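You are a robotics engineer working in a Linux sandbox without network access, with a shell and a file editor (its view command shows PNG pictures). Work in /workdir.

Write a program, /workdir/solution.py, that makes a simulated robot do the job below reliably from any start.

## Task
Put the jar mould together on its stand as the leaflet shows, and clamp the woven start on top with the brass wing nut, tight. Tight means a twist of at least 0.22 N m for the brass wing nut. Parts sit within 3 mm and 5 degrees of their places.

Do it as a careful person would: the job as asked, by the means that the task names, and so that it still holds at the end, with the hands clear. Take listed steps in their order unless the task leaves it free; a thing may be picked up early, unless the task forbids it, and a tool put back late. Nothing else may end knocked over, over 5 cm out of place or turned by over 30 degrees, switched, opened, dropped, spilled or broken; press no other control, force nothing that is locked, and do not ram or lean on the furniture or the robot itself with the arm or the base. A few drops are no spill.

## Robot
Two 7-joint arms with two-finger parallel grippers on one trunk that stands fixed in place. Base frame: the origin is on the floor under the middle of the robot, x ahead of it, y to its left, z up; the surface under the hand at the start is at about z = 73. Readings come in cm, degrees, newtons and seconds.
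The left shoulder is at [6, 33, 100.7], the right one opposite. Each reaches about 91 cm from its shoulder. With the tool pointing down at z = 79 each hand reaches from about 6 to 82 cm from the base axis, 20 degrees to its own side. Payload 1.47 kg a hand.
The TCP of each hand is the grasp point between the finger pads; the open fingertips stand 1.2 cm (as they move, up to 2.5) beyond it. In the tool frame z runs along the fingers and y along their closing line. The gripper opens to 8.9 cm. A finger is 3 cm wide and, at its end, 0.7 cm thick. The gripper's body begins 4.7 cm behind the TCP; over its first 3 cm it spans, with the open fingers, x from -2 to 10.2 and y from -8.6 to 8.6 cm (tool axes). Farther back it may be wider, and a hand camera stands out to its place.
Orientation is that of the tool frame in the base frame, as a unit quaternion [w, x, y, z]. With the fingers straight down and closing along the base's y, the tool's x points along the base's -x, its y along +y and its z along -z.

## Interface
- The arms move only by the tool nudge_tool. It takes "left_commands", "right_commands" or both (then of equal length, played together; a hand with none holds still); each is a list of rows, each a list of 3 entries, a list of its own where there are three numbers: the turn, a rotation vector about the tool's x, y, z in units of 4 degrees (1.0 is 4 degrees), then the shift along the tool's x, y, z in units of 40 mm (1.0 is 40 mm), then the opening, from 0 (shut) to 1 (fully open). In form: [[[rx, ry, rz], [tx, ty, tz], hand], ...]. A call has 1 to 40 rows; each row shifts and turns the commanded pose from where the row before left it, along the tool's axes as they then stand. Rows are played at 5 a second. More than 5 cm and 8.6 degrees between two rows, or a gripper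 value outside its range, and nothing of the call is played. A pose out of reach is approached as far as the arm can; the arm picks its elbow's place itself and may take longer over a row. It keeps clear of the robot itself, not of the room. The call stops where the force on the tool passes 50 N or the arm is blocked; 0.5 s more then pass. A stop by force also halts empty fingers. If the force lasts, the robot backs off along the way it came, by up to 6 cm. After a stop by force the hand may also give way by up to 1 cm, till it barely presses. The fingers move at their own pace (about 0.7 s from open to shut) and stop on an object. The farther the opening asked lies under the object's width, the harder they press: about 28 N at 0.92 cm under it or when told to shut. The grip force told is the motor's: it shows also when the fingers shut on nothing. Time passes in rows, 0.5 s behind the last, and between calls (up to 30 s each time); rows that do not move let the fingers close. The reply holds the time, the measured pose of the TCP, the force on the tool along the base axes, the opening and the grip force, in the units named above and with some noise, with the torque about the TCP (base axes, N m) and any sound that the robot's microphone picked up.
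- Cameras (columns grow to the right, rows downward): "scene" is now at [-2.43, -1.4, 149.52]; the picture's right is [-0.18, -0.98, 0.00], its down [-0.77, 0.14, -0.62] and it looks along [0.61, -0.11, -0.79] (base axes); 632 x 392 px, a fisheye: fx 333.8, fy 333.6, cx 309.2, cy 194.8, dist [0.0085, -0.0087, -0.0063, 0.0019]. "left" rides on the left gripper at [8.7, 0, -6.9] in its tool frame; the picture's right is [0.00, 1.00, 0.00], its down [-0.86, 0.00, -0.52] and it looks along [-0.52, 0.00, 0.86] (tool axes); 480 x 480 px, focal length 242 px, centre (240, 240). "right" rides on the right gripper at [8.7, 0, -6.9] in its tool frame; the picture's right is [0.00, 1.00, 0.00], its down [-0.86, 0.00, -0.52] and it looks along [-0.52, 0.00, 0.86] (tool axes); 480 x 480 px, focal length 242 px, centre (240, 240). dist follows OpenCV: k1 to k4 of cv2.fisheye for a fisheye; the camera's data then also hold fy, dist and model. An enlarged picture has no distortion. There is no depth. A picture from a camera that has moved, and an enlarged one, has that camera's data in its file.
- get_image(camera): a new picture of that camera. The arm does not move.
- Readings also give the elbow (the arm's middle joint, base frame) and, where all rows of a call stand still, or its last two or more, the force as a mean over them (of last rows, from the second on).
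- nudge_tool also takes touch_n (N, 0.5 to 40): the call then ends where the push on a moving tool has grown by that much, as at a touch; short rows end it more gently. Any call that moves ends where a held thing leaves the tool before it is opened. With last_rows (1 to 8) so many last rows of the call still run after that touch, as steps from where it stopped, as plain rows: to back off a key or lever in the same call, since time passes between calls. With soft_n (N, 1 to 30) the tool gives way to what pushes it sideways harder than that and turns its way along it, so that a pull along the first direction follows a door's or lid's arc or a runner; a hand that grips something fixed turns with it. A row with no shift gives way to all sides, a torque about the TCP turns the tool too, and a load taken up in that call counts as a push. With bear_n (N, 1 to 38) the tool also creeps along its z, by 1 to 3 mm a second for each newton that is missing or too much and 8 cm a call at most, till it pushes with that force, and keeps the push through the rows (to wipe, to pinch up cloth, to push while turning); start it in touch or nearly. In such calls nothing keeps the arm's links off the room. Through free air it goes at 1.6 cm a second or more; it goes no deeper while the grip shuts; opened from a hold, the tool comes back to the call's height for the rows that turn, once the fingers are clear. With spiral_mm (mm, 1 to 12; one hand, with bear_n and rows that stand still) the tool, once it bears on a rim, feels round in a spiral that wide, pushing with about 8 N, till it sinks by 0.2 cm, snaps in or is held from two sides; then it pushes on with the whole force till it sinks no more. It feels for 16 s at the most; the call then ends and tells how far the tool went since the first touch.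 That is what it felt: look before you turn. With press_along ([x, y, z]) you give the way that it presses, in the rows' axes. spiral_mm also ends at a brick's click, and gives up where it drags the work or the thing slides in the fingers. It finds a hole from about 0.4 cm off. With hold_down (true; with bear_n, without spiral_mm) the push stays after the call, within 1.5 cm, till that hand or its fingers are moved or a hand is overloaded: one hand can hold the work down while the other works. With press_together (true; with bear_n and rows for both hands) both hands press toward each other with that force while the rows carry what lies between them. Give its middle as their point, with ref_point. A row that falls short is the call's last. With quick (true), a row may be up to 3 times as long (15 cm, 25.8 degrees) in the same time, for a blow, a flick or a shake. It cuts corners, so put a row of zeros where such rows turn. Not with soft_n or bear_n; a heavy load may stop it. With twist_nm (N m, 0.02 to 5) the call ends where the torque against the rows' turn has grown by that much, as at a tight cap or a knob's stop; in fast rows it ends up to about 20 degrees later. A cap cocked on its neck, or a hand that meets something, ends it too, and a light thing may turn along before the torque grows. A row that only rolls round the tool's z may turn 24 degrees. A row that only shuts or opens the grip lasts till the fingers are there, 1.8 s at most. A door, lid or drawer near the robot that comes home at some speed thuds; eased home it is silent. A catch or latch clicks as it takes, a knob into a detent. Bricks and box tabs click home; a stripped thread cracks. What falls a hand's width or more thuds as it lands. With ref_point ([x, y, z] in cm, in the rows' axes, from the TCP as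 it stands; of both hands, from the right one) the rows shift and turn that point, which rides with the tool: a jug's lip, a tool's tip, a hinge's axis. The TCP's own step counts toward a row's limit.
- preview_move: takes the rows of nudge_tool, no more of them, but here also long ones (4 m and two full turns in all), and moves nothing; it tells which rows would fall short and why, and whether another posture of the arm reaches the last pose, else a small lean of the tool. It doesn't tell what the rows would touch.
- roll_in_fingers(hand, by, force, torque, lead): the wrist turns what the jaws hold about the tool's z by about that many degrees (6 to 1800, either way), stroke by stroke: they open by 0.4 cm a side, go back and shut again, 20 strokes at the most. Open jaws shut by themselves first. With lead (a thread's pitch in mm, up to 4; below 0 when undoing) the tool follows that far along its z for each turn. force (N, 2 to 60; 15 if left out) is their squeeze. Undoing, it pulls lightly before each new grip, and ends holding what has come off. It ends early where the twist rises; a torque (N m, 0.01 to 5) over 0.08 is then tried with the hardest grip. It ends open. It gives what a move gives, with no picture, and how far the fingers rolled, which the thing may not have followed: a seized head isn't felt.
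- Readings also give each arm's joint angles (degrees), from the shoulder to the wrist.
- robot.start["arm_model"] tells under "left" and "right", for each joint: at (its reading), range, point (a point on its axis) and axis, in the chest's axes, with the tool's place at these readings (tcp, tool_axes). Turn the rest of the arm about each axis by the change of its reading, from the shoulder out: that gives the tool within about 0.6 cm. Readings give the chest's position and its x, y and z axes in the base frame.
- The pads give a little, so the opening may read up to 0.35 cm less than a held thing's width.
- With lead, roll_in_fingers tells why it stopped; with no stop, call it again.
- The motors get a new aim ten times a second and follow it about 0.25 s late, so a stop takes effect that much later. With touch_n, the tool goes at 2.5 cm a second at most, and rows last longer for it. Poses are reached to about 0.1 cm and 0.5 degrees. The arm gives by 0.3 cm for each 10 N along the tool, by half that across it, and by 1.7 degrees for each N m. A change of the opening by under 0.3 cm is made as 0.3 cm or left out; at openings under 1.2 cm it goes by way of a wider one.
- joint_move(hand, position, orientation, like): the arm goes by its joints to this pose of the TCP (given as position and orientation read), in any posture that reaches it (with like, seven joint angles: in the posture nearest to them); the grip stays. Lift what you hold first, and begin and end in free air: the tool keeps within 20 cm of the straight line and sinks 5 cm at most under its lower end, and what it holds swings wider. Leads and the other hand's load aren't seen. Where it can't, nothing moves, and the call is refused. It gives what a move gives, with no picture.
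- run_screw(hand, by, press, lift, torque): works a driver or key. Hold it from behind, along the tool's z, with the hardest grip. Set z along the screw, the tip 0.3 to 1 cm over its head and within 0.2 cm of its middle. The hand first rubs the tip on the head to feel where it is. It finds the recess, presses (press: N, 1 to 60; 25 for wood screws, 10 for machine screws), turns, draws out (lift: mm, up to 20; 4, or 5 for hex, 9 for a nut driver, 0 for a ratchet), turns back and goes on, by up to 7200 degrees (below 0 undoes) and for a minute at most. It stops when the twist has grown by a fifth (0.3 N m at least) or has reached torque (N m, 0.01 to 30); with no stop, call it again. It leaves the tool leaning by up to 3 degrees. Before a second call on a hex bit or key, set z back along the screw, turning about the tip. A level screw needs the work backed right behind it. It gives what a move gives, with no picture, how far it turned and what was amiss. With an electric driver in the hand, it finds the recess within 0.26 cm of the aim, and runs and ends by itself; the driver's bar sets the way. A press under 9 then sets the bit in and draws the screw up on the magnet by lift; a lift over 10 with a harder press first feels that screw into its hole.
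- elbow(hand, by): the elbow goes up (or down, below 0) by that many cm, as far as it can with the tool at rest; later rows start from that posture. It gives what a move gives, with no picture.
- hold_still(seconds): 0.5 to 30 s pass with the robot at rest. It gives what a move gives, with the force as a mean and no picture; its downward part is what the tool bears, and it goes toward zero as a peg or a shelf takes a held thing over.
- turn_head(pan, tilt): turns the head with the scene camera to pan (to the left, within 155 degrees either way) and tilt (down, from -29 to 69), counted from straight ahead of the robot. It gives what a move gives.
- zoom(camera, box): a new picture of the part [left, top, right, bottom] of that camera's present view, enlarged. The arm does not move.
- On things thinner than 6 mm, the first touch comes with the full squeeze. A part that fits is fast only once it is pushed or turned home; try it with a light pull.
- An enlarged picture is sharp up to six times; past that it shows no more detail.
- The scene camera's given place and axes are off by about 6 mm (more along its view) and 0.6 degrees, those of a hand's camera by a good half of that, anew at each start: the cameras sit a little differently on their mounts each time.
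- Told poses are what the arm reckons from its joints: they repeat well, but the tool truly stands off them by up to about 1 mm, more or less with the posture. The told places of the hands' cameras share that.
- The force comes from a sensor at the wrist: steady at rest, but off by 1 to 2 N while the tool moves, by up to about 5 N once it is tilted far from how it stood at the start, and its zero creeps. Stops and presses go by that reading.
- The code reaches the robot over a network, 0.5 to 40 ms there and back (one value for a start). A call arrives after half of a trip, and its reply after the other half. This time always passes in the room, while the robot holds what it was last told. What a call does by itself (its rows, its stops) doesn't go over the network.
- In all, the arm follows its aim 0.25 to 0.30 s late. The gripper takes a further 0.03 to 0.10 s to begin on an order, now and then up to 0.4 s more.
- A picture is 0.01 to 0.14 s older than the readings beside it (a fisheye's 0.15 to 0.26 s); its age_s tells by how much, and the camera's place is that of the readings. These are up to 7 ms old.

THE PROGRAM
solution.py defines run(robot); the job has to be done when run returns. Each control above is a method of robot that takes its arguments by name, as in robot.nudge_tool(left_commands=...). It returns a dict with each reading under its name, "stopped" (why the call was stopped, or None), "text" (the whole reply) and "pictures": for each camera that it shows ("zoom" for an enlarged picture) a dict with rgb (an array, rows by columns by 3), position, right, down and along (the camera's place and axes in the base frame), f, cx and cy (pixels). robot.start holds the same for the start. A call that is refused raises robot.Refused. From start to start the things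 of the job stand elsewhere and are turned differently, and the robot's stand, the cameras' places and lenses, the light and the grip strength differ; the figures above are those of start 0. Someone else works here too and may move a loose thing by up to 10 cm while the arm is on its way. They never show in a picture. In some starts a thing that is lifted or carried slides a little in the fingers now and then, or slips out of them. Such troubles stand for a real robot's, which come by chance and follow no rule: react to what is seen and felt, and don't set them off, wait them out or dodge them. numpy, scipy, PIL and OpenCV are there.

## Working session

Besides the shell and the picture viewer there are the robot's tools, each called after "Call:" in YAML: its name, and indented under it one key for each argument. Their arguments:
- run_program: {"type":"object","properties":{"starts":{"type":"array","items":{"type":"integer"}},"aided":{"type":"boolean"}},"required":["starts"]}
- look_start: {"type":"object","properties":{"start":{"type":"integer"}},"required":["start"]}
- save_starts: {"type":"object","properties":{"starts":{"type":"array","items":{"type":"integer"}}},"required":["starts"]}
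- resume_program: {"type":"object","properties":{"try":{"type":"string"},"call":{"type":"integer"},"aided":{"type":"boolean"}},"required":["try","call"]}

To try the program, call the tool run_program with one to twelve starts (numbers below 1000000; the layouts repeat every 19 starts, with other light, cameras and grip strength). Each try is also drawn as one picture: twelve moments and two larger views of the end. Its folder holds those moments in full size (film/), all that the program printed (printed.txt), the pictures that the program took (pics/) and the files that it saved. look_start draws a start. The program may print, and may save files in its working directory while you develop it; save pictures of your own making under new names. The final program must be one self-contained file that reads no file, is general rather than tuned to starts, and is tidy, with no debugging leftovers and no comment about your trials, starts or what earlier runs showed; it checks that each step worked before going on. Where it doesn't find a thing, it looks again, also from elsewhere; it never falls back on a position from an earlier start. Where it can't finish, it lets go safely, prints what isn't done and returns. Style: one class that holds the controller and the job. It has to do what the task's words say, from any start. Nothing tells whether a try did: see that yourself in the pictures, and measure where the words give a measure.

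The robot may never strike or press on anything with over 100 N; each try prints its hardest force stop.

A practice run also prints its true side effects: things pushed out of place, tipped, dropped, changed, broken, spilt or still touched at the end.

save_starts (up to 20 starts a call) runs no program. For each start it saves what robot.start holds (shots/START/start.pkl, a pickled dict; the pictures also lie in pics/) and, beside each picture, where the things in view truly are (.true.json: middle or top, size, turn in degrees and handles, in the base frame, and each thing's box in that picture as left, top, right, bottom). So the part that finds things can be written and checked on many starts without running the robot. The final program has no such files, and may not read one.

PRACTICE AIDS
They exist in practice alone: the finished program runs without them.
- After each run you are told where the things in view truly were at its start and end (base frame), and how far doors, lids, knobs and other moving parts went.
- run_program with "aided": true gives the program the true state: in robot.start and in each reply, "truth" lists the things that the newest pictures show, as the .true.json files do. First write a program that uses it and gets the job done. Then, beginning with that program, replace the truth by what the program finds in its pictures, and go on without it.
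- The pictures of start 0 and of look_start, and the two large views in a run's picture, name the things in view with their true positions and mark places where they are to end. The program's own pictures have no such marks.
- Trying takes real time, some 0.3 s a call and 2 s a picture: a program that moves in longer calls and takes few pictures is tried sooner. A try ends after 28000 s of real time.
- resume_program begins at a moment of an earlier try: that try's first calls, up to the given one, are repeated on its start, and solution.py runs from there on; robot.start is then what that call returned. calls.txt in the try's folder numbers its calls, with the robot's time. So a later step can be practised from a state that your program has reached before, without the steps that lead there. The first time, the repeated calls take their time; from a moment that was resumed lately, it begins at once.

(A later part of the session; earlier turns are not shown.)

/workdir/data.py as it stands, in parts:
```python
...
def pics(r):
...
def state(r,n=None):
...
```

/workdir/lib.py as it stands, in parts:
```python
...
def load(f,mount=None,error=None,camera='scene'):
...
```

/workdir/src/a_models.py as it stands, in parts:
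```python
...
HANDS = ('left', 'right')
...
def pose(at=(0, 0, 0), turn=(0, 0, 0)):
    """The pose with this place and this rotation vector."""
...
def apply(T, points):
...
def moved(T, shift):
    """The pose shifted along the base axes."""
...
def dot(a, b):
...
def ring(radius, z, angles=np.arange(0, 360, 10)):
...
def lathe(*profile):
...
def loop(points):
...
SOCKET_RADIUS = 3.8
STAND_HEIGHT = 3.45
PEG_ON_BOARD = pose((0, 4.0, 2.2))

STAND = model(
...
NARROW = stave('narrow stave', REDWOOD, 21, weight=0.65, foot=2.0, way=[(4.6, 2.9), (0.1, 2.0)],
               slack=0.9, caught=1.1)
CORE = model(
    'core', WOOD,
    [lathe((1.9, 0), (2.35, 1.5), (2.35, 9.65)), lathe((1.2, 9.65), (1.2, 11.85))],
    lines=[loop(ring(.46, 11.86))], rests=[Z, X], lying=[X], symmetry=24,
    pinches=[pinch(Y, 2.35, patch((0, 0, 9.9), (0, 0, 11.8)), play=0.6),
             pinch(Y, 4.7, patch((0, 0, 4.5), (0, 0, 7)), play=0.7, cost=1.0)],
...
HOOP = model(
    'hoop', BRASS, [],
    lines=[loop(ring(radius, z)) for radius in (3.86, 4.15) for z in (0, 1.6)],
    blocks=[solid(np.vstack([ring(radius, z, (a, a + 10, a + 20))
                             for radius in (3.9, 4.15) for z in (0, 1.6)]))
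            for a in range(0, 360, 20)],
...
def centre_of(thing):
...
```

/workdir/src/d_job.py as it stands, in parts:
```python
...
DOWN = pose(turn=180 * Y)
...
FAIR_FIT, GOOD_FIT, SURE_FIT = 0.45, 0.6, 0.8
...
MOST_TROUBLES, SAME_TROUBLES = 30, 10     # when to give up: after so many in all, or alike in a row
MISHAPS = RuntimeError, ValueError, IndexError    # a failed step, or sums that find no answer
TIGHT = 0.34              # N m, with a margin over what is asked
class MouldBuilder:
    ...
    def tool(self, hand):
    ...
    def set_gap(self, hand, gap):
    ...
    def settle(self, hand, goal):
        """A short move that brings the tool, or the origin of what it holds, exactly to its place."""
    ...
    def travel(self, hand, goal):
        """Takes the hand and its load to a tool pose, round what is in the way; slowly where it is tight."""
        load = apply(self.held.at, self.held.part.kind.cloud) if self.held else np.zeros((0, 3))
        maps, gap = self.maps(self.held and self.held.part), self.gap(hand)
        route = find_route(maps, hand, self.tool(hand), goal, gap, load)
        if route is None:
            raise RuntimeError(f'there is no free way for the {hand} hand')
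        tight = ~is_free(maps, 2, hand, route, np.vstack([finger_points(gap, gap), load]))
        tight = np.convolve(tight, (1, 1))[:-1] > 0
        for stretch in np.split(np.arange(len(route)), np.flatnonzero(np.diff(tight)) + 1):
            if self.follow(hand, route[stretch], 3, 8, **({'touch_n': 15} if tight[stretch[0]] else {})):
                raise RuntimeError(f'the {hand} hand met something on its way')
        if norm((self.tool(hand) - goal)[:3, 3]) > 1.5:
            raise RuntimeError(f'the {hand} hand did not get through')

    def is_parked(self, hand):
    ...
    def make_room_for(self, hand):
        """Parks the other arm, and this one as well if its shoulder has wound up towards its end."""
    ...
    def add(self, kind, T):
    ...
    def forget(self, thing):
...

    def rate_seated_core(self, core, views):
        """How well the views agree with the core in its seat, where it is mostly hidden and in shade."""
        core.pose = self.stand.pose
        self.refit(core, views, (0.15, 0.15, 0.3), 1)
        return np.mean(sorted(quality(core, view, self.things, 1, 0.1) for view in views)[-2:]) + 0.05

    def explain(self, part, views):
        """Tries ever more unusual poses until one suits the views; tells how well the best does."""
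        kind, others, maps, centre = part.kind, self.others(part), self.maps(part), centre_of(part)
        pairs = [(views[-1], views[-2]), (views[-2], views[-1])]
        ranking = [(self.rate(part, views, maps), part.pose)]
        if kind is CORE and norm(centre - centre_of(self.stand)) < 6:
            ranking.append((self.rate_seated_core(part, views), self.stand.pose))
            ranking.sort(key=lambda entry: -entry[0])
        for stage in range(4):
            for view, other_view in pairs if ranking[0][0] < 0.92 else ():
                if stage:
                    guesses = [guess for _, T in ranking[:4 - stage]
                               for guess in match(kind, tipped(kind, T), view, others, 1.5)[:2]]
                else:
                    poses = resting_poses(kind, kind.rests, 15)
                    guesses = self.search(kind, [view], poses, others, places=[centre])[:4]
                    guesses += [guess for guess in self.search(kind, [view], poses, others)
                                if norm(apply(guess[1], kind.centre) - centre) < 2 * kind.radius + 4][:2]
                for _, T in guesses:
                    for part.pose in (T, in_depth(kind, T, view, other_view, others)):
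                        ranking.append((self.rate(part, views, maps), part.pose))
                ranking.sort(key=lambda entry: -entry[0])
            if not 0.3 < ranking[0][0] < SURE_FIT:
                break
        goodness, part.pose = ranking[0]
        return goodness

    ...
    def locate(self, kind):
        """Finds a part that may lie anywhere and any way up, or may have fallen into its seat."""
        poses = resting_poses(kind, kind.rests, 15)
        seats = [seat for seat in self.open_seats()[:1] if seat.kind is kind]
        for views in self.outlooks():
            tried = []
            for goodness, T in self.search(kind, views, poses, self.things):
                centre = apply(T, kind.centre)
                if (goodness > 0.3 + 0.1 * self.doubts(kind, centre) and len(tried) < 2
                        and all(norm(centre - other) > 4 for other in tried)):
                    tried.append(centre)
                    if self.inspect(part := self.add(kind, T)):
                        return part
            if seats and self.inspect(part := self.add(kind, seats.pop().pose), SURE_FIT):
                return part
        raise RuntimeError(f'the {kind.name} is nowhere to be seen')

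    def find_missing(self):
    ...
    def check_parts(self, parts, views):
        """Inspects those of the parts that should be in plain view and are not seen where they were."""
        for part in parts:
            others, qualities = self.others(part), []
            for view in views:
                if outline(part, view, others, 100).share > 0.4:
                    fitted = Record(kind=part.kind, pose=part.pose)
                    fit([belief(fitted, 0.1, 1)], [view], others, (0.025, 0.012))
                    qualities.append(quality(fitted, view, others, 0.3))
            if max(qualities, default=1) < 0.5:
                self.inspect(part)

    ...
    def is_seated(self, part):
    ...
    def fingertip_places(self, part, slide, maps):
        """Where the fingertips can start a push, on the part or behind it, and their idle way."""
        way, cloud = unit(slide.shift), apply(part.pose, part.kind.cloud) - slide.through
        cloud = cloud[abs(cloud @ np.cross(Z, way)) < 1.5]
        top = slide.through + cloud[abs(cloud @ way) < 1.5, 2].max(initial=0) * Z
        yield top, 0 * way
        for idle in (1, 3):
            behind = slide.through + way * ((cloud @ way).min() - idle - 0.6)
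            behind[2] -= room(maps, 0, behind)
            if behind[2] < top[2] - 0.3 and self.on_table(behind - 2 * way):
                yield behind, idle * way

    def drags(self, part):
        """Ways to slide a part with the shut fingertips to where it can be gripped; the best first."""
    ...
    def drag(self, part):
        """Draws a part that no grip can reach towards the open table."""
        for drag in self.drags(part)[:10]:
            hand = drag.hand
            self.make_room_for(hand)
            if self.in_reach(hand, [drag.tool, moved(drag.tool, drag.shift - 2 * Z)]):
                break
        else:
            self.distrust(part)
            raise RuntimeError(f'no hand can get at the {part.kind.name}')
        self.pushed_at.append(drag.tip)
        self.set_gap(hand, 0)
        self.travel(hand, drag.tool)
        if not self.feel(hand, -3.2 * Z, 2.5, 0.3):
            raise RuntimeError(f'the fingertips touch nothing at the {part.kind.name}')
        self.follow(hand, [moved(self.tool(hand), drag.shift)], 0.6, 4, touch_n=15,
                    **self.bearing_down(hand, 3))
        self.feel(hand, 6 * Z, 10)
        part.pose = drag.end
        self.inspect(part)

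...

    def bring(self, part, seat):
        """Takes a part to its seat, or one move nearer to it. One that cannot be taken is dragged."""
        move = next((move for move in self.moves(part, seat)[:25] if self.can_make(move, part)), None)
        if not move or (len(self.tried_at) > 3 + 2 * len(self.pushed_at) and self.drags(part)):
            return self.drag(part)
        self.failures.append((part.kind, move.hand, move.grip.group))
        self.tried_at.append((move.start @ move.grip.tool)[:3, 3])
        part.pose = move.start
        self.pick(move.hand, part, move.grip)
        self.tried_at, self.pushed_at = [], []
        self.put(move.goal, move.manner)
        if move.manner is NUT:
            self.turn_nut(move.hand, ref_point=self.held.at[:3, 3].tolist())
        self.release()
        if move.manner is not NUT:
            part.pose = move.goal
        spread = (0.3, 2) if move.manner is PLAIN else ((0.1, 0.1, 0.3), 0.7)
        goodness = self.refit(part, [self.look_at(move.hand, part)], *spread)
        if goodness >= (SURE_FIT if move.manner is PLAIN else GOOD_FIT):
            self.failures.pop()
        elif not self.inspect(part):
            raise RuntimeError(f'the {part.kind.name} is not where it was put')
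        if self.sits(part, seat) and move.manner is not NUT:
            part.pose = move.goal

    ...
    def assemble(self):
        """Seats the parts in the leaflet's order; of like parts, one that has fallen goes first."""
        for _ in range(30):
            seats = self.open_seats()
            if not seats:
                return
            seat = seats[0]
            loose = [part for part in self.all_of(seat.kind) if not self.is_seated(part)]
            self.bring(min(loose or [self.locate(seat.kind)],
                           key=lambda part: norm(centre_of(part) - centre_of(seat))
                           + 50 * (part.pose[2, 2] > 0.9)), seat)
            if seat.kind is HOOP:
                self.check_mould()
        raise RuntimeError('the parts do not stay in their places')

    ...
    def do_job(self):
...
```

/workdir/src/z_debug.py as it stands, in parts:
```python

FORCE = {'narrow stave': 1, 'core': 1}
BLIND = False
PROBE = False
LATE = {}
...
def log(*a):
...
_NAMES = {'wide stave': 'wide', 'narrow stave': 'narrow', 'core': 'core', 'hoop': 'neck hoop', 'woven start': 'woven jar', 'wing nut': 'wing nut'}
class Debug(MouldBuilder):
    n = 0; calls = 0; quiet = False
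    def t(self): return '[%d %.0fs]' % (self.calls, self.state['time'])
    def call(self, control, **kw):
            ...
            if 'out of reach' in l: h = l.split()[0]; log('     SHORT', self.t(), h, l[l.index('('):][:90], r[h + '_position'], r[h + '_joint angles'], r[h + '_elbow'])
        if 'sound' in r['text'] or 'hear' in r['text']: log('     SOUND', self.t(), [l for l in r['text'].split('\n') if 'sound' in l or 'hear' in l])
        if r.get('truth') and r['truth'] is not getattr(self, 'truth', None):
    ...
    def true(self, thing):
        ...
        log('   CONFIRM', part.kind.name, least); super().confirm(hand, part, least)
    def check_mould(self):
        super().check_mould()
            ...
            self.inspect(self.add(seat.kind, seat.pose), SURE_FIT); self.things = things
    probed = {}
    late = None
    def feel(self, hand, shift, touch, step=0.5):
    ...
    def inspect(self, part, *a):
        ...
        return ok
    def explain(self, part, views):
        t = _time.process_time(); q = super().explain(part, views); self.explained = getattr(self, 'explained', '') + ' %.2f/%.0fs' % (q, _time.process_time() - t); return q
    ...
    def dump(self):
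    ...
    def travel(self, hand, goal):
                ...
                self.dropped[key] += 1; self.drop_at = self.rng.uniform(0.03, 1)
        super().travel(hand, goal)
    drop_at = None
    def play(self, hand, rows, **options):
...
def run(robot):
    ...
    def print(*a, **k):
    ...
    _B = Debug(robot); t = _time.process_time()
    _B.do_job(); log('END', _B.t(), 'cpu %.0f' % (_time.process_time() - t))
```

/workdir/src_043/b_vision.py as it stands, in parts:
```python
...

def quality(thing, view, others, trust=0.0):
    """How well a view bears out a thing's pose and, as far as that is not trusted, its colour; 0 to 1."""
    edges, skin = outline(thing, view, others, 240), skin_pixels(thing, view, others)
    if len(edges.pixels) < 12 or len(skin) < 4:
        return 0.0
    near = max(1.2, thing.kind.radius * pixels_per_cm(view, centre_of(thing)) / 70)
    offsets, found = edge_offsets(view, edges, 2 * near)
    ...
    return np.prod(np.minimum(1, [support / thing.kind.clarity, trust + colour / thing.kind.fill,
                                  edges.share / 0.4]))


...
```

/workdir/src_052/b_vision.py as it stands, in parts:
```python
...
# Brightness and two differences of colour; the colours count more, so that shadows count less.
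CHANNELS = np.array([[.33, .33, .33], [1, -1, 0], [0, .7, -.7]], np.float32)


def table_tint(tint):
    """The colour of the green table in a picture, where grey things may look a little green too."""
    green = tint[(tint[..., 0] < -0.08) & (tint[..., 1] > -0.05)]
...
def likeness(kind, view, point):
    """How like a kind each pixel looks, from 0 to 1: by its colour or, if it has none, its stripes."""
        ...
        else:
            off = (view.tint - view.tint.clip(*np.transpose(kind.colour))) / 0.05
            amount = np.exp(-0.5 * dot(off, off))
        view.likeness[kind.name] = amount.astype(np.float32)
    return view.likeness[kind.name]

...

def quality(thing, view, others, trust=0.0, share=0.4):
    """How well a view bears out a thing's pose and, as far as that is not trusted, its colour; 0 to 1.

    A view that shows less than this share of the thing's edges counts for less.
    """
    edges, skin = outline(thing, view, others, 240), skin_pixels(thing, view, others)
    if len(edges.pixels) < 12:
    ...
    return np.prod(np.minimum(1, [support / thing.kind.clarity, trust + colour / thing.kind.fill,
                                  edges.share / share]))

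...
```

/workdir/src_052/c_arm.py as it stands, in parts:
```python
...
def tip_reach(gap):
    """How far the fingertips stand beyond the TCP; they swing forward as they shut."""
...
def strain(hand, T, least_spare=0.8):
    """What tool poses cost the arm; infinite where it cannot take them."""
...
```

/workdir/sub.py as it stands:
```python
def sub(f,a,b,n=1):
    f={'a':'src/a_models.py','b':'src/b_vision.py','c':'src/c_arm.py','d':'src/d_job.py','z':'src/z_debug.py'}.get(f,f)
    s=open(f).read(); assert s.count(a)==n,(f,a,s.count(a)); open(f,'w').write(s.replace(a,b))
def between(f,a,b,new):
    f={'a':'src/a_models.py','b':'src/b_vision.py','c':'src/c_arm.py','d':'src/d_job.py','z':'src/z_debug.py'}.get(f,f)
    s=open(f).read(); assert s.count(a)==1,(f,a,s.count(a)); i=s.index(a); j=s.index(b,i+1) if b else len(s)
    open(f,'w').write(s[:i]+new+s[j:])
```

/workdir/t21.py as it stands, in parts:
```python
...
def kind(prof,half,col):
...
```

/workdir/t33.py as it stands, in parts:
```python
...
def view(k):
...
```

View /workdir/v/m.png

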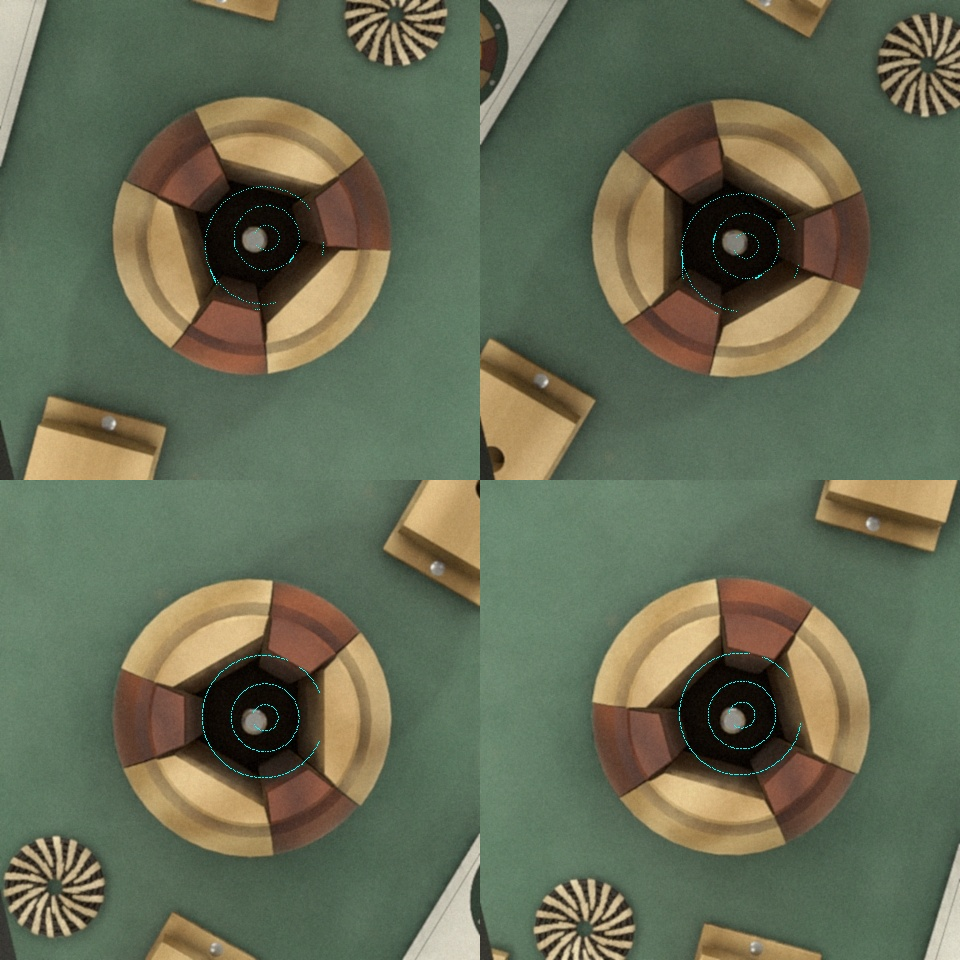

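```bash
cd /workdir && for r in 045_start100 045_start90 046_start90 046_start95 054_start150; do echo == $r; grep -A3 "SHORT\|passed\|blocked" runs/$r/log.txt | grep -v refit | cut -c1-260 | head -8; done; grep -h "^PICK" runs/04[3-9]*/log.txt runs/05*/log.txt | sed 's/.* j \[//; s/\]//; s/,//g' | awk '{a=int(($1+200)/20)*20-200; c[a]++} END{for(k in c) print k, c[k]}' | sort -n | tr '\n' ';'; python3 - <<'E'
import pickle
s=pickle.load(open('shots/0/start.pkl','rb'))
m=s['arm_model']
for h in ('right',):
    print({k:v for k,v in m[h].items()})
E
```

```text
== 045_start100
     stop [387 745s] row 2 (right passed  0.4 [48.93 -1.98 88.5 ]
     twist 0.0 [48.96 -1.92 92.28] 0.4 [0.1, 0.3, -0.2] 64.4
     twist 0.11 [48.96 -1.91 92.28] 0.4 [-0.1, -0.1, -0.1] 66.2
     twist 0.09 [48.97 -1.91 92.28] 0.4 [0.0, -0.2, 0.0] 68.4
== 045_start90
     SHORT [1281 3366s] left (row 15: joint 3 at its end (1 is at the shoulder); short by 0.6 cm and 0.0 degrees) [50.35, 74.47, 89.81] [129.0, -69.8, -134.0, 22.4, -40.3, 116.4, -122.7] [27.02, 53.01, 107.41]
 inspect [1309 3438s] core False d110 [0.32, 0.73]  0.57/8s 0.53/9s 0.52/12s from [69. 61. 75.] to (62.04,69.08,76.79) z(0.01,-1,-0.1) x(0.27,-0.09,0.96) TRUE [59.0, -7.1, 82.3] yaw 42.0 tilt 0
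 inspect [1328 3500s] core False d111 [0.48, 0.64]  0.49/8s 0.49/8s 0.56/11s from [46. 53. 76.] to (46.83,49.29,74.35) z(0.01,1,0.03) x(0.79,-0.02,0.61) TRUE [59.0, -7.1, 82.3] yaw 42.0 tilt 0
 inspect [1354 3585s] core False d112 [0.42, 0.71]  0.42/6s 0.49/6s 0.57/8s from [69. 60. 76.] to (62.04,61.55,76.69) z(0,1,-0.04) x(0.1,0.04,0.99) TRUE [59.0, -7.1, 82.3] yaw 42.0 tilt 0
== 046_start90
     SHORT [349 606s] left (row 19: joint 1 at its end (1 is at the shoulder); short by 1.0 cm and 1.0 degrees) [58.98, -3.57, 93.53] [175.5, -67.7, -92.6, 66.7, -68.9, 96.3, -10.8] [33.5, 29.89, 111.6]
## Trouble: the left hand did not get through.
BACK OFF [349 606s]
SET ASIDE [349 606s]
     SHORT [350 607s] left (row 2: joint 1 at its end (1 is at the shoulder); short by 0.3 cm and 0.0 degrees) [59.0, -3.36, 94.08] [175.4, -67.2, -92.5, 66.4, -68.6, 96.7, -11.1] [33.41, 29.9, 111.81]
FORCED DROP [354 615s] 5 (53.52,22.9,73.52) yaw44
   glance [363 631s] core seated scene 0.4 []
== 046_start95
     SHORT [164 337s] left (row 9: the arm is stretched; short by 0.4 cm and 0.0 degrees) [61.36, -7.0, 99.1] [38.7, 60.7, -13.5, 20.3, 11.0, 99.3, -55.6] [28.71, 16.42, 110.58]
 inspect [171 353s] wide stave True d020 [0.92, 0.87]  0.90/12s from [ 66. -13.  76.] to (67.33,-13.48,75.63) z(-0.09,1,-0.03) x(0.07,-0.02,-1) TRUE [66.8, -8.2, 74.8] yaw -16.0 tilt 92
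PICK [174 378s] wide stave left group 1775 depth 1.06 cost 13.9 (67.33,-13.48,75.63) z(-0.09,1,-0.03) x(0.07,-0.02,-1) -> seat (57.3,-10.09,76.45) yaw30 j [18, -56, -29]
   CONFIRM wide stave 0.6
--
     SHORT [188 403s] left (row 14: joint 1 at its end (1 is at the shoulder); short by 0.7 cm and 4.0 degrees) [56.81, -8.99, 92.61] [175.1, -64.2, -95.1, 82.7, -80.8, 84.8, -66.2] [32.9, 30.1, 113.1]
     SHORT [189 404s] left (row 1: joint 1 at its end (1 is at the shoulder); short by 1.4 cm and 8.0 degrees) [56.82, -8.94, 92.63] [175.0, -64.1, -95.2, 82.7, -80.6, 84.7, -66.3] [32.9, 30.1, 113.1]
## Trouble: the left hand did not get through.
== 054_start150
     SHORT [349 656s] right (row 3: the arm is stretched; short by 0.4 cm and 0.0 degrees) [61.57, -8.5, 86.03] [0.1, 88.2, 11.2, 18.0, 54.9, 118.0, 63.0] [35.39, -31.9, 96.49]
PICK [354 672s] narrow stave left group 50 depth 1.43 cost 2.1 (58.92,-4.9,75.02) yaw120 -> seat (50.73,-23.89,76.45) yaw-150 j [18, -56, -30]
   CONFIRM narrow stave 0.6
--
     SHORT [445 836s] right (row 20: joint 6, 7 at its end (1 is at the shoulder); short by 0.8 cm and 6.0 degrees) [36.5, -26.51, 102.23] [122.7, -55.8, -55.2, 130.6, 120.3, -94.7, -175.4] [21.79, -49.71, 119.59]
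     SHORT [446 838s] right (row 2: joint 6, 7 at its end (1 is at the shoulder); short by 0.6 cm and 0.0 degrees) [36.35, -26.42, 102.62] [122.7, -55.5, -54.7, 130.2, 120.8, -95.0, -175.4] [21.7, -49.49, 119.82]
PICK [448 842s] hoop right group 0 depth 1.60 cost 1.0 (38.81,3.51,73.01) yaw137 -> seat (54.04,-22,86.44) yaw165 j [18, -56, -30]
   CONFIRM hoop 0.6
-100 1;-60 2;-40 9;-20 47;0 511;20 211;40 244;60 123;80 29;100 3;{'at': [65.93, -30.79, -25.09, 107.87, -12.42, 100.29, -138.17], 'range': [[-175.0, 175.0], [-116.0, 118.0], [-175.0, 175.0], [-3.0, 181.0], [-175.0, 175.0], [-95.0, 178.0], [-175.0, 175.0]], 'point': [[6.0, -33.0, 0.0], [6.0, -33.0, 0.0], [-0.12, -46.69, 25.17], [3.58, -43.87, 27.6], [28.88, -23.61, 41.13], [28.88, -23.61, 41.13], [34.5, -18.52, 31.42]], 'axis': [[0.0, 0.0, 1.0], [-0.913, 0.4079, 0.0], [-0.2088, -0.4674, 0.8591], [-0.6783, 0.702, 0.2171], [0.7346, 0.6549, 0.1776], [-0.6662, 0.7458, 0.0056], [-0.0045, 0.0035, -1.0]], 'slides': [False, False, False, False, False, False, False], 'tcp': [34.43, -18.46, 16.44], 'tool_axes': [[-1.0, 0.0009, 0.0045], [0.001, 1.0, 0.0035], [-0.0045, 0.0035, -1.0]]}
```

```bash
cd /workdir && cat > solution.py <<'E'
def run(robot):
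    s=robot.start
    print(s['text'][:900])
    print(s['right_joint angles'],s['right_elbow'],s['right_position'])
    for by in (15,15,15):
        r=robot.elbow(hand='right',by=by)
        print(r['time'],r['stopped'],r['right_joint angles'],r['right_elbow'],r['right_position'],r['right_finger_gap'],[l for l in r['text'].split('\n') if 'elbow' in l and not l.startswith(('left_','right_'))])
E
```

```text
(no output)
```

Call:
resume_program:
  try: "054_start151"
  call: 166

```text
start 151: the program ran to its end; ended at 327 s after 3 calls; force stops 0; side effects: mould stave2 is still touched; picture: runs/055_start151/film.png
truly, at the start (base frame, cm): wide mould stave middle [58.5, 24.0, 80.3], turned -180.0 degrees; narrow key stave middle [58.5, -29.0, 80.3], turned -180.0 degrees; wide mould stave middle [58.5, 14.5, 80.3], turned -180.0 degrees; narrow key stave middle [58.5, -38.5, 80.3], turned 180.0 degrees; wide mould stave middle [58.5, 5.0, 80.3], turned -180.0 degrees; narrow key stave middle [58.5, -48.0, 80.3], turned 180.0 degrees; round mould core middle [44.8, -23.7, 78.9], turned -174.0 degrees; brass neck hoop middle [37.6, 10.9, 73.8], turned 111.0 degrees; woven jar start middle [43.0, -32.0, 75.4], turned 90.0 degrees; brass wing nut middle [43.0, -40.5, 75.0], turned -90.0 degrees
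truly, at the end (base frame, cm): wide mould stave middle [50.2, -9.8, 81.7], turned 150.0 degrees; narrow key stave middle [60.1, 4.8, 84.7], turned 90.0 degrees; wide mould stave middle [57.8, -9.9, 81.7], turned 30.0 degrees; narrow key stave middle [58.5, -38.5, 80.3], turned 180.0 degrees; wide mould stave middle [54.0, -16.3, 81.7], turned -90.0 degrees; narrow key stave middle [58.5, -48.0, 80.3], turned 180.0 degrees; round mould core middle [44.8, -23.7, 78.9], turned -174.0 degrees; brass neck hoop middle [37.9, 11.1, 73.8], turned 111.0 degrees; woven jar start middle [43.0, -32.0, 75.4], turned 90.0 degrees; brass wing nut middle [43.0, -40.5, 75.0], turned -90.0 degrees; leaflet middle [82.3, -23.1, 86.3], turned -95.0 degrees; split rim peg middle [42.0, 50.0, 76.4], turned 0.0 degrees; split rim peg middle [42.0, 53.4, 76.4], turned 0.0 degrees; split rim peg middle [42.0, 46.6, 76.4], turned 0.0 degrees; split rim peg middle [42.0, 56.8, 76.4], turned 0.0 degrees; split rim peg middle [42.0, 60.2, 76.4], turned 0.0 degrees
time: 324.7
left_position: [23.96, 50.05, 111.84]
left_orientation: [0.0, -0.706, 0.708, -0.002]
left_wrist_force: [-0.1, 0.1, -0.6]
left_wrist_torque: [-0.01, -0.01, 0.0]
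left_finger_gap: 2.2
left_grip_force: 0.0
left_joint angles: [12.4, -54.3, -28.1, 126.2, -22.9, 103.4, -100.7]
left_elbow: [-14.09, 39.89, 121.58]
right_position: [57.75, 5.2, 84.5]
right_orientation: [0.011, 0.716, 0.012, 0.698]
right_wrist_force: [0.1, -0.1, -1.2]
right_wrist_torque: [0.0, -0.08, 0.02]
right_finger_gap: 3.8
right_grip_force: 23.5
right_joint angles: [72.4, 69.8, -20.1, 93.5, 70.4, -64.5, -11.5]
right_elbow: [16.6, -5.71, 106.2]
right joints allow a turn about the tool's z of: [210.0, -170.0]
the right forearm leant on something, up to 47 N
chest position: [-0.04, 0.01, 100.7]
chest axes: [[1.0, 0.0, 0.0004], [0.0, 1.0, 0.0002], [-0.0004, -0.0002, 1.0]]
head pan, tilt: [0.0, 52.0]
stops so far: 1
stop
[72.4, 69.8, -20.1, 93.5, 70.4, -64.5, -11.5] [16.6, -5.71, 106.2] [57.75, 5.2, 84.5]
325.6 None [67.5, 68.4, -14.6, 93.0, 66.8, -68.8, -13.5] [18.39, -6.6, 106.7] [58.04, 4.87, 84.94] 3.8 []
326.4 None [67.5, 68.4, -14.6, 93.0, 66.8, -68.7, -13.5] [18.39, -6.6, 106.7] [58.04, 4.87, 84.94] 3.8 []
327.2 None [67.5, 68.4, -14.6, 93.0, 66.8, -68.7, -13.5] [18.39, -6.6, 106.7] [58.04, 4.87, 84.94] 3.8 []
```

```bash
cd /workdir && export OMP_NUM_THREADS=1 OPENBLAS_NUM_THREADS=1 && cat > /tmp/ed.py <<'E'
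import sys; sys.path.insert(0,'/workdir')
from sub import *
between('d',"    def rate_seated_core(","    def explain(","")
sub('d',"""        if kind is CORE and norm(centre - centre_of(self.stand)) < 6:
            ranking.append((self.rate_seated_core(part, views), self.stand.pose))
            ranking.sort(key=lambda entry: -entry[0])
""","")
sub('b',"""def quality(thing, view, others, trust=0.0, share=0.4):
    \"\"\"How well a view bears out a thing's pose and, as far as that is not trusted, its colour; 0 to 1.

    A view that shows less than this share of the thing's edges counts for less.
    \"\"\"
""","""def quality(thing, view, others, trust=0.0):
    \"\"\"How well a view bears out a thing's pose and, as far as that is not trusted, its colour; 0 to 1.

    A view that shows few of the thing's edges counts for less.
    \"\"\"
""")
sub('b',"edges.share / share]))","edges.share / 0.4]))")
sub('d',"""            if seats and self.inspect(part := self.add(kind, seats.pop().pose), SURE_FIT):
                return part
        raise RuntimeError(f'the {kind.name} is nowhere to be seen')
""","""            if seats and self.is_taken(seats.pop()):
                return
        raise RuntimeError(f'the {kind.name} is nowhere to be seen')

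    def is_taken(self, seat):
        \"\"\"Whether a part is in or at a seat. The core is felt for, as it is too dark in the mould.\"\"\"
        part = self.add(seat.kind, seat.pose)
        if seat.kind is not CORE:
            return self.inspect(part, SURE_FIT)
        self.forget(part)
        top = self.feel_top(apply(seat.pose, CORE_HEIGHT * Z), 1.6, 4, 0.6)
        return top is not None and top > -0.3 and self.add(CORE, moved(seat.pose, top * (top > 0.6) * Z))
""")
E
echo; python3 - <<'E'
from t18 import *
r='runs/054_start152'; P=pics(r); s=state(r)
for k in (444,546):
    v=load(P[k],None,s.errors['right'],'right'); b=v.image[...,0]; c=b.shape[0]//2
    print(k,b.shape,np.percentile(b[c-40:c+40,c-40:c+40],[5,25,50,75]).round(1))
import glob
for r,ks in (('runs/054_start153',(263,299,346)),('runs/054_start151',(152,182)),('runs/051_start201',(237,240))):
    P=pics(r)
    for k in ks:
        v=load(P[k],None,np.zeros(6),'right'); L=likeness(NARROW,v,Z); b=v.image[...,0]
        print(r,k,np.percentile(b[L>.5],[1,5,25,50,75]).round(1))
E
```

```text
444 (480, 480) [2.  2.5 2.8 3.1]
546 (480, 480) [2.4 2.9 3.2 3.5]
runs/054_start153 263 [3.8 4.4 7.2 8.3 8.8]
runs/054_start153 299 [5.5 5.9 6.5 7.2 8.6]
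runs/054_start153 346 [3.7 5.  7.  8.  8.5]
runs/054_start151 152 [3.8 5.7 7.  8.5 9.1]
runs/054_start151 182 [6.2 6.8 7.7 8.5 9.2]
runs/051_start201 237 [ 7.   7.8  8.8  9.8 10.5]
runs/051_start201 240 [5.1 6.2 7.3 7.9 8.5]
```

```bash
cd /workdir && cat > /tmp/ed.py <<'E'
import sys; sys.path.insert(0,'/workdir')
from sub import *
between('d',"    def rate_seated_core(","    def explain(","")
sub('d',"""        if kind is CORE and norm(centre - centre_of(self.stand)) < 6:
            ranking.append((self.rate_seated_core(part, views), self.stand.pose))
            ranking.sort(key=lambda entry: -entry[0])
""","")
sub('b',"""def quality(thing, view, others, trust=0.0, share=0.4):
    \"\"\"How well a view bears out a thing's pose and, as far as that is not trusted, its colour; 0 to 1.

    A view that shows less than this share of the thing's edges counts for less.
    \"\"\"
""","""def quality(thing, view, others, trust=0.0):
    \"\"\"How well a view bears out a thing's pose and, as far as that is not trusted, its colour; 0 to 1.

    A view that shows few of the thing's edges counts for less.
    \"\"\"
""")
sub('b',"edges.share / share]))","edges.share / 0.4]))")
sub('b',"""            amount = np.exp(-0.5 * dot(off, off))
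""","""            amount = np.exp(-0.5 * dot(off, off)) * (view.image[..., 0] - BLACK).clip(0, 1)
""")
sub('b',"""np.float32)


def table_tint""","""np.float32)
BLACK = 3.5               # the brightness under which a pixel has no colour to speak of


def table_tint""")
sub('a',"""STAND_HEIGHT = 3.45
""","""STAND_HEIGHT = 3.45
CORE_HEIGHT = 11.85
""")
sub('a',"lathe((1.2, 9.65), (1.2, 11.85))],","lathe((1.2, 9.65), (1.2, CORE_HEIGHT))],")
sub('a',"loop(ring(.46, 11.86))","loop(ring(.46, CORE_HEIGHT + .01))")
sub('d',"""                    if self.inspect(part := self.add(kind, T)):
                        return part
            if seats and self.inspect(part := self.add(kind, seats.pop().pose), SURE_FIT):
                return part
        raise RuntimeError(f'the {kind.name} is nowhere to be seen')
""","""                    if self.inspect(self.add(kind, T)):
                        return
            if seats and self.find_at(seats.pop()):
                return
        raise RuntimeError(f'the {kind.name} is nowhere to be seen')

    def find_at(self, seat):
        \"\"\"Whether a part is found at its seat. The core is felt for, as it is dark inside the mould.\"\"\"
        if seat.kind is not CORE:
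            return self.inspect(self.add(seat.kind, seat.pose), SURE_FIT)
        height = self.feel_for_core(seat)
        if height > 0.6:
            return self.inspect(self.add(CORE, moved(seat.pose, height * Z)))
        if height > -0.3:
            self.add(CORE, seat.pose)
        return height > -0.3

    def feel_for_core(self, seat):
        \"\"\"How high over the seated core's top the fingertips come to rest, astride the rod.\"\"\"
        gap = 1.6
        place = apply(seat.pose, (CORE_HEIGHT + tip_reach(gap)) * Z)
        tools = np.array([pose(place + 6 * Z, roll * Z) @ DOWN for roll in range(0, 360, 30)])
        hand = min(HANDS, key=lambda hand: strain(hand, tools).min())
        above = tools[strain(hand, tools).argmin()]
        self.make_room_for(hand)
        self.set_gap(hand, gap)
        self.travel(hand, above)
        self.settle(hand, above)
        self.feel(hand, -6.6 * Z, 2.5, 0.3)
        height = self.tool(hand)[2, 3] - place[2]
        self.feel(hand, 6 * Z, 10)
        return height
""")
sub('d',"""        for part in parts:
            others, qualities = self.others(part), []
""","""        for part in parts:
            if part.kind is CORE and self.is_seated(part):
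                continue
            others, qualities = self.others(part), []
""")
sub('d',"""            self.bring(min(loose or [self.locate(seat.kind)],
                           key=lambda part: norm(centre_of(part) - centre_of(seat))
                           + 50 * (part.pose[2, 2] > 0.9)), seat)
""","""            if not loose:
                self.locate(seat.kind)
                continue
            self.bring(min(loose, key=lambda part: norm(centre_of(part) - centre_of(seat))
                           + 50 * (part.pose[2, 2] > 0.9)), seat)
""")
sub('d',"""        top = slide.through + cloud[abs(cloud @ way) < 1.5, 2].max(initial=0) * Z
""","""        near = np.vstack([0 * Z, cloud[abs(cloud @ way) < 1.5]])
        top = slide.through + near[near[:, 2] > near[:, 2].max() - 0.2].mean(0)
""")
sub('d',"""        for drag in self.drags(part)[:10]:
""","""        for drag in self.drags(part)[:10] if len(self.pushed_at) < MOST_PUSHES else ():
""")
sub('d',"""MISHAPS = ""","""MOST_PUSHES = 20
MISHAPS = """)
sub('d',"""                raise RuntimeError(f'the {hand} hand met something on its way')
        if norm((self.tool(hand) - goal)[:3, 3]) > 1.5:
            raise RuntimeError(f'the {hand} hand did not get through')
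""","""                raise RuntimeError(f'the {hand} hand met something on its way')
            if norm((self.tool(hand) - route[stretch[-1]])[:3, 3]) > 1.5:
                raise RuntimeError(f'the {hand} hand did not get through')
""")
sub('z',"""        if 'sound' in r['text']""","""        for l in r['text'].split('\\n'):
            if 'leant' in l or 'struck' in l: log('     LEANT', self.t(), l)
        for h in HANDS:
            if h + '_commands' in kw or kw.get('hand') == h: self.trace.append((self.calls, h, self.tool(h), r[h + '_joint angles'], r[h + '_elbow']))
        if 'sound' in r['text']""")
sub('z',"    n = 0; calls = 0; quiet = False\n","    n = 0; calls = 0; quiet = False; trace = []; routes = []\n")
sub('z',"""        super().travel(hand, goal)
""","""        j = self.state[hand + '_joint angles']; c = self.calls; _last.clear()
        try: super().travel(hand, goal)
        finally:
            k = self.state[hand + '_joint angles']
            if _last: self.routes.append((c, hand, _last[0], j, k, bool(self.held)))
            if j[5] > 0 > k[5]: log('     FLIP', self.t(), hand, j, k)
    def feel_for_core(self, seat):
        h = super().feel_for_core(seat); log('   FELT', self.t(), round(h, 2), self.true(Record(kind=CORE, pose=seat.pose))); return h
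""")
sub('z',"class Debug(MouldBuilder):","""_last = []; _find_route = find_route
def find_route(*a):
    r = _find_route(*a)
    if r is not None: _last[:] = [r]
    return r
class Debug(MouldBuilder):""")
sub('z',"    _B.do_job(); log(","    _B.do_job(); _pickle.dump((_B.trace, _B.routes), open('trace.pkl', 'wb')); log(")
sub('z',"FORCE = {'narrow stave': 1, 'core': 1}","FORCE = {'narrow stave': 1, 'wide stave': 1}")
sub('z',"PROBE = False","PROBE = True")
between('z',"    def check_mould(self):","    probed = {}","""    def bring(self, part, seat):
        if PROBE and seat.kind is CORE and not self.probed: self.probed[1] = 1; self.feel_for_core(seat)
        if PROBE and seat.kind is HOOP and 2 not in self.probed: self.probed[2] = 1; self.feel_for_core(self.seats[6])
        super().bring(part, seat)
""")
E
python3 /tmp/ed.py && ./build.sh && sed -n 3,6p src/z_debug.py && awk 'length>110' src/[a-d]*.py
```

```text
2180 solution.py
FORCE = {'narrow stave': 1, 'wide stave': 1}
BLIND = False
PROBE = True
LATE = {}
```

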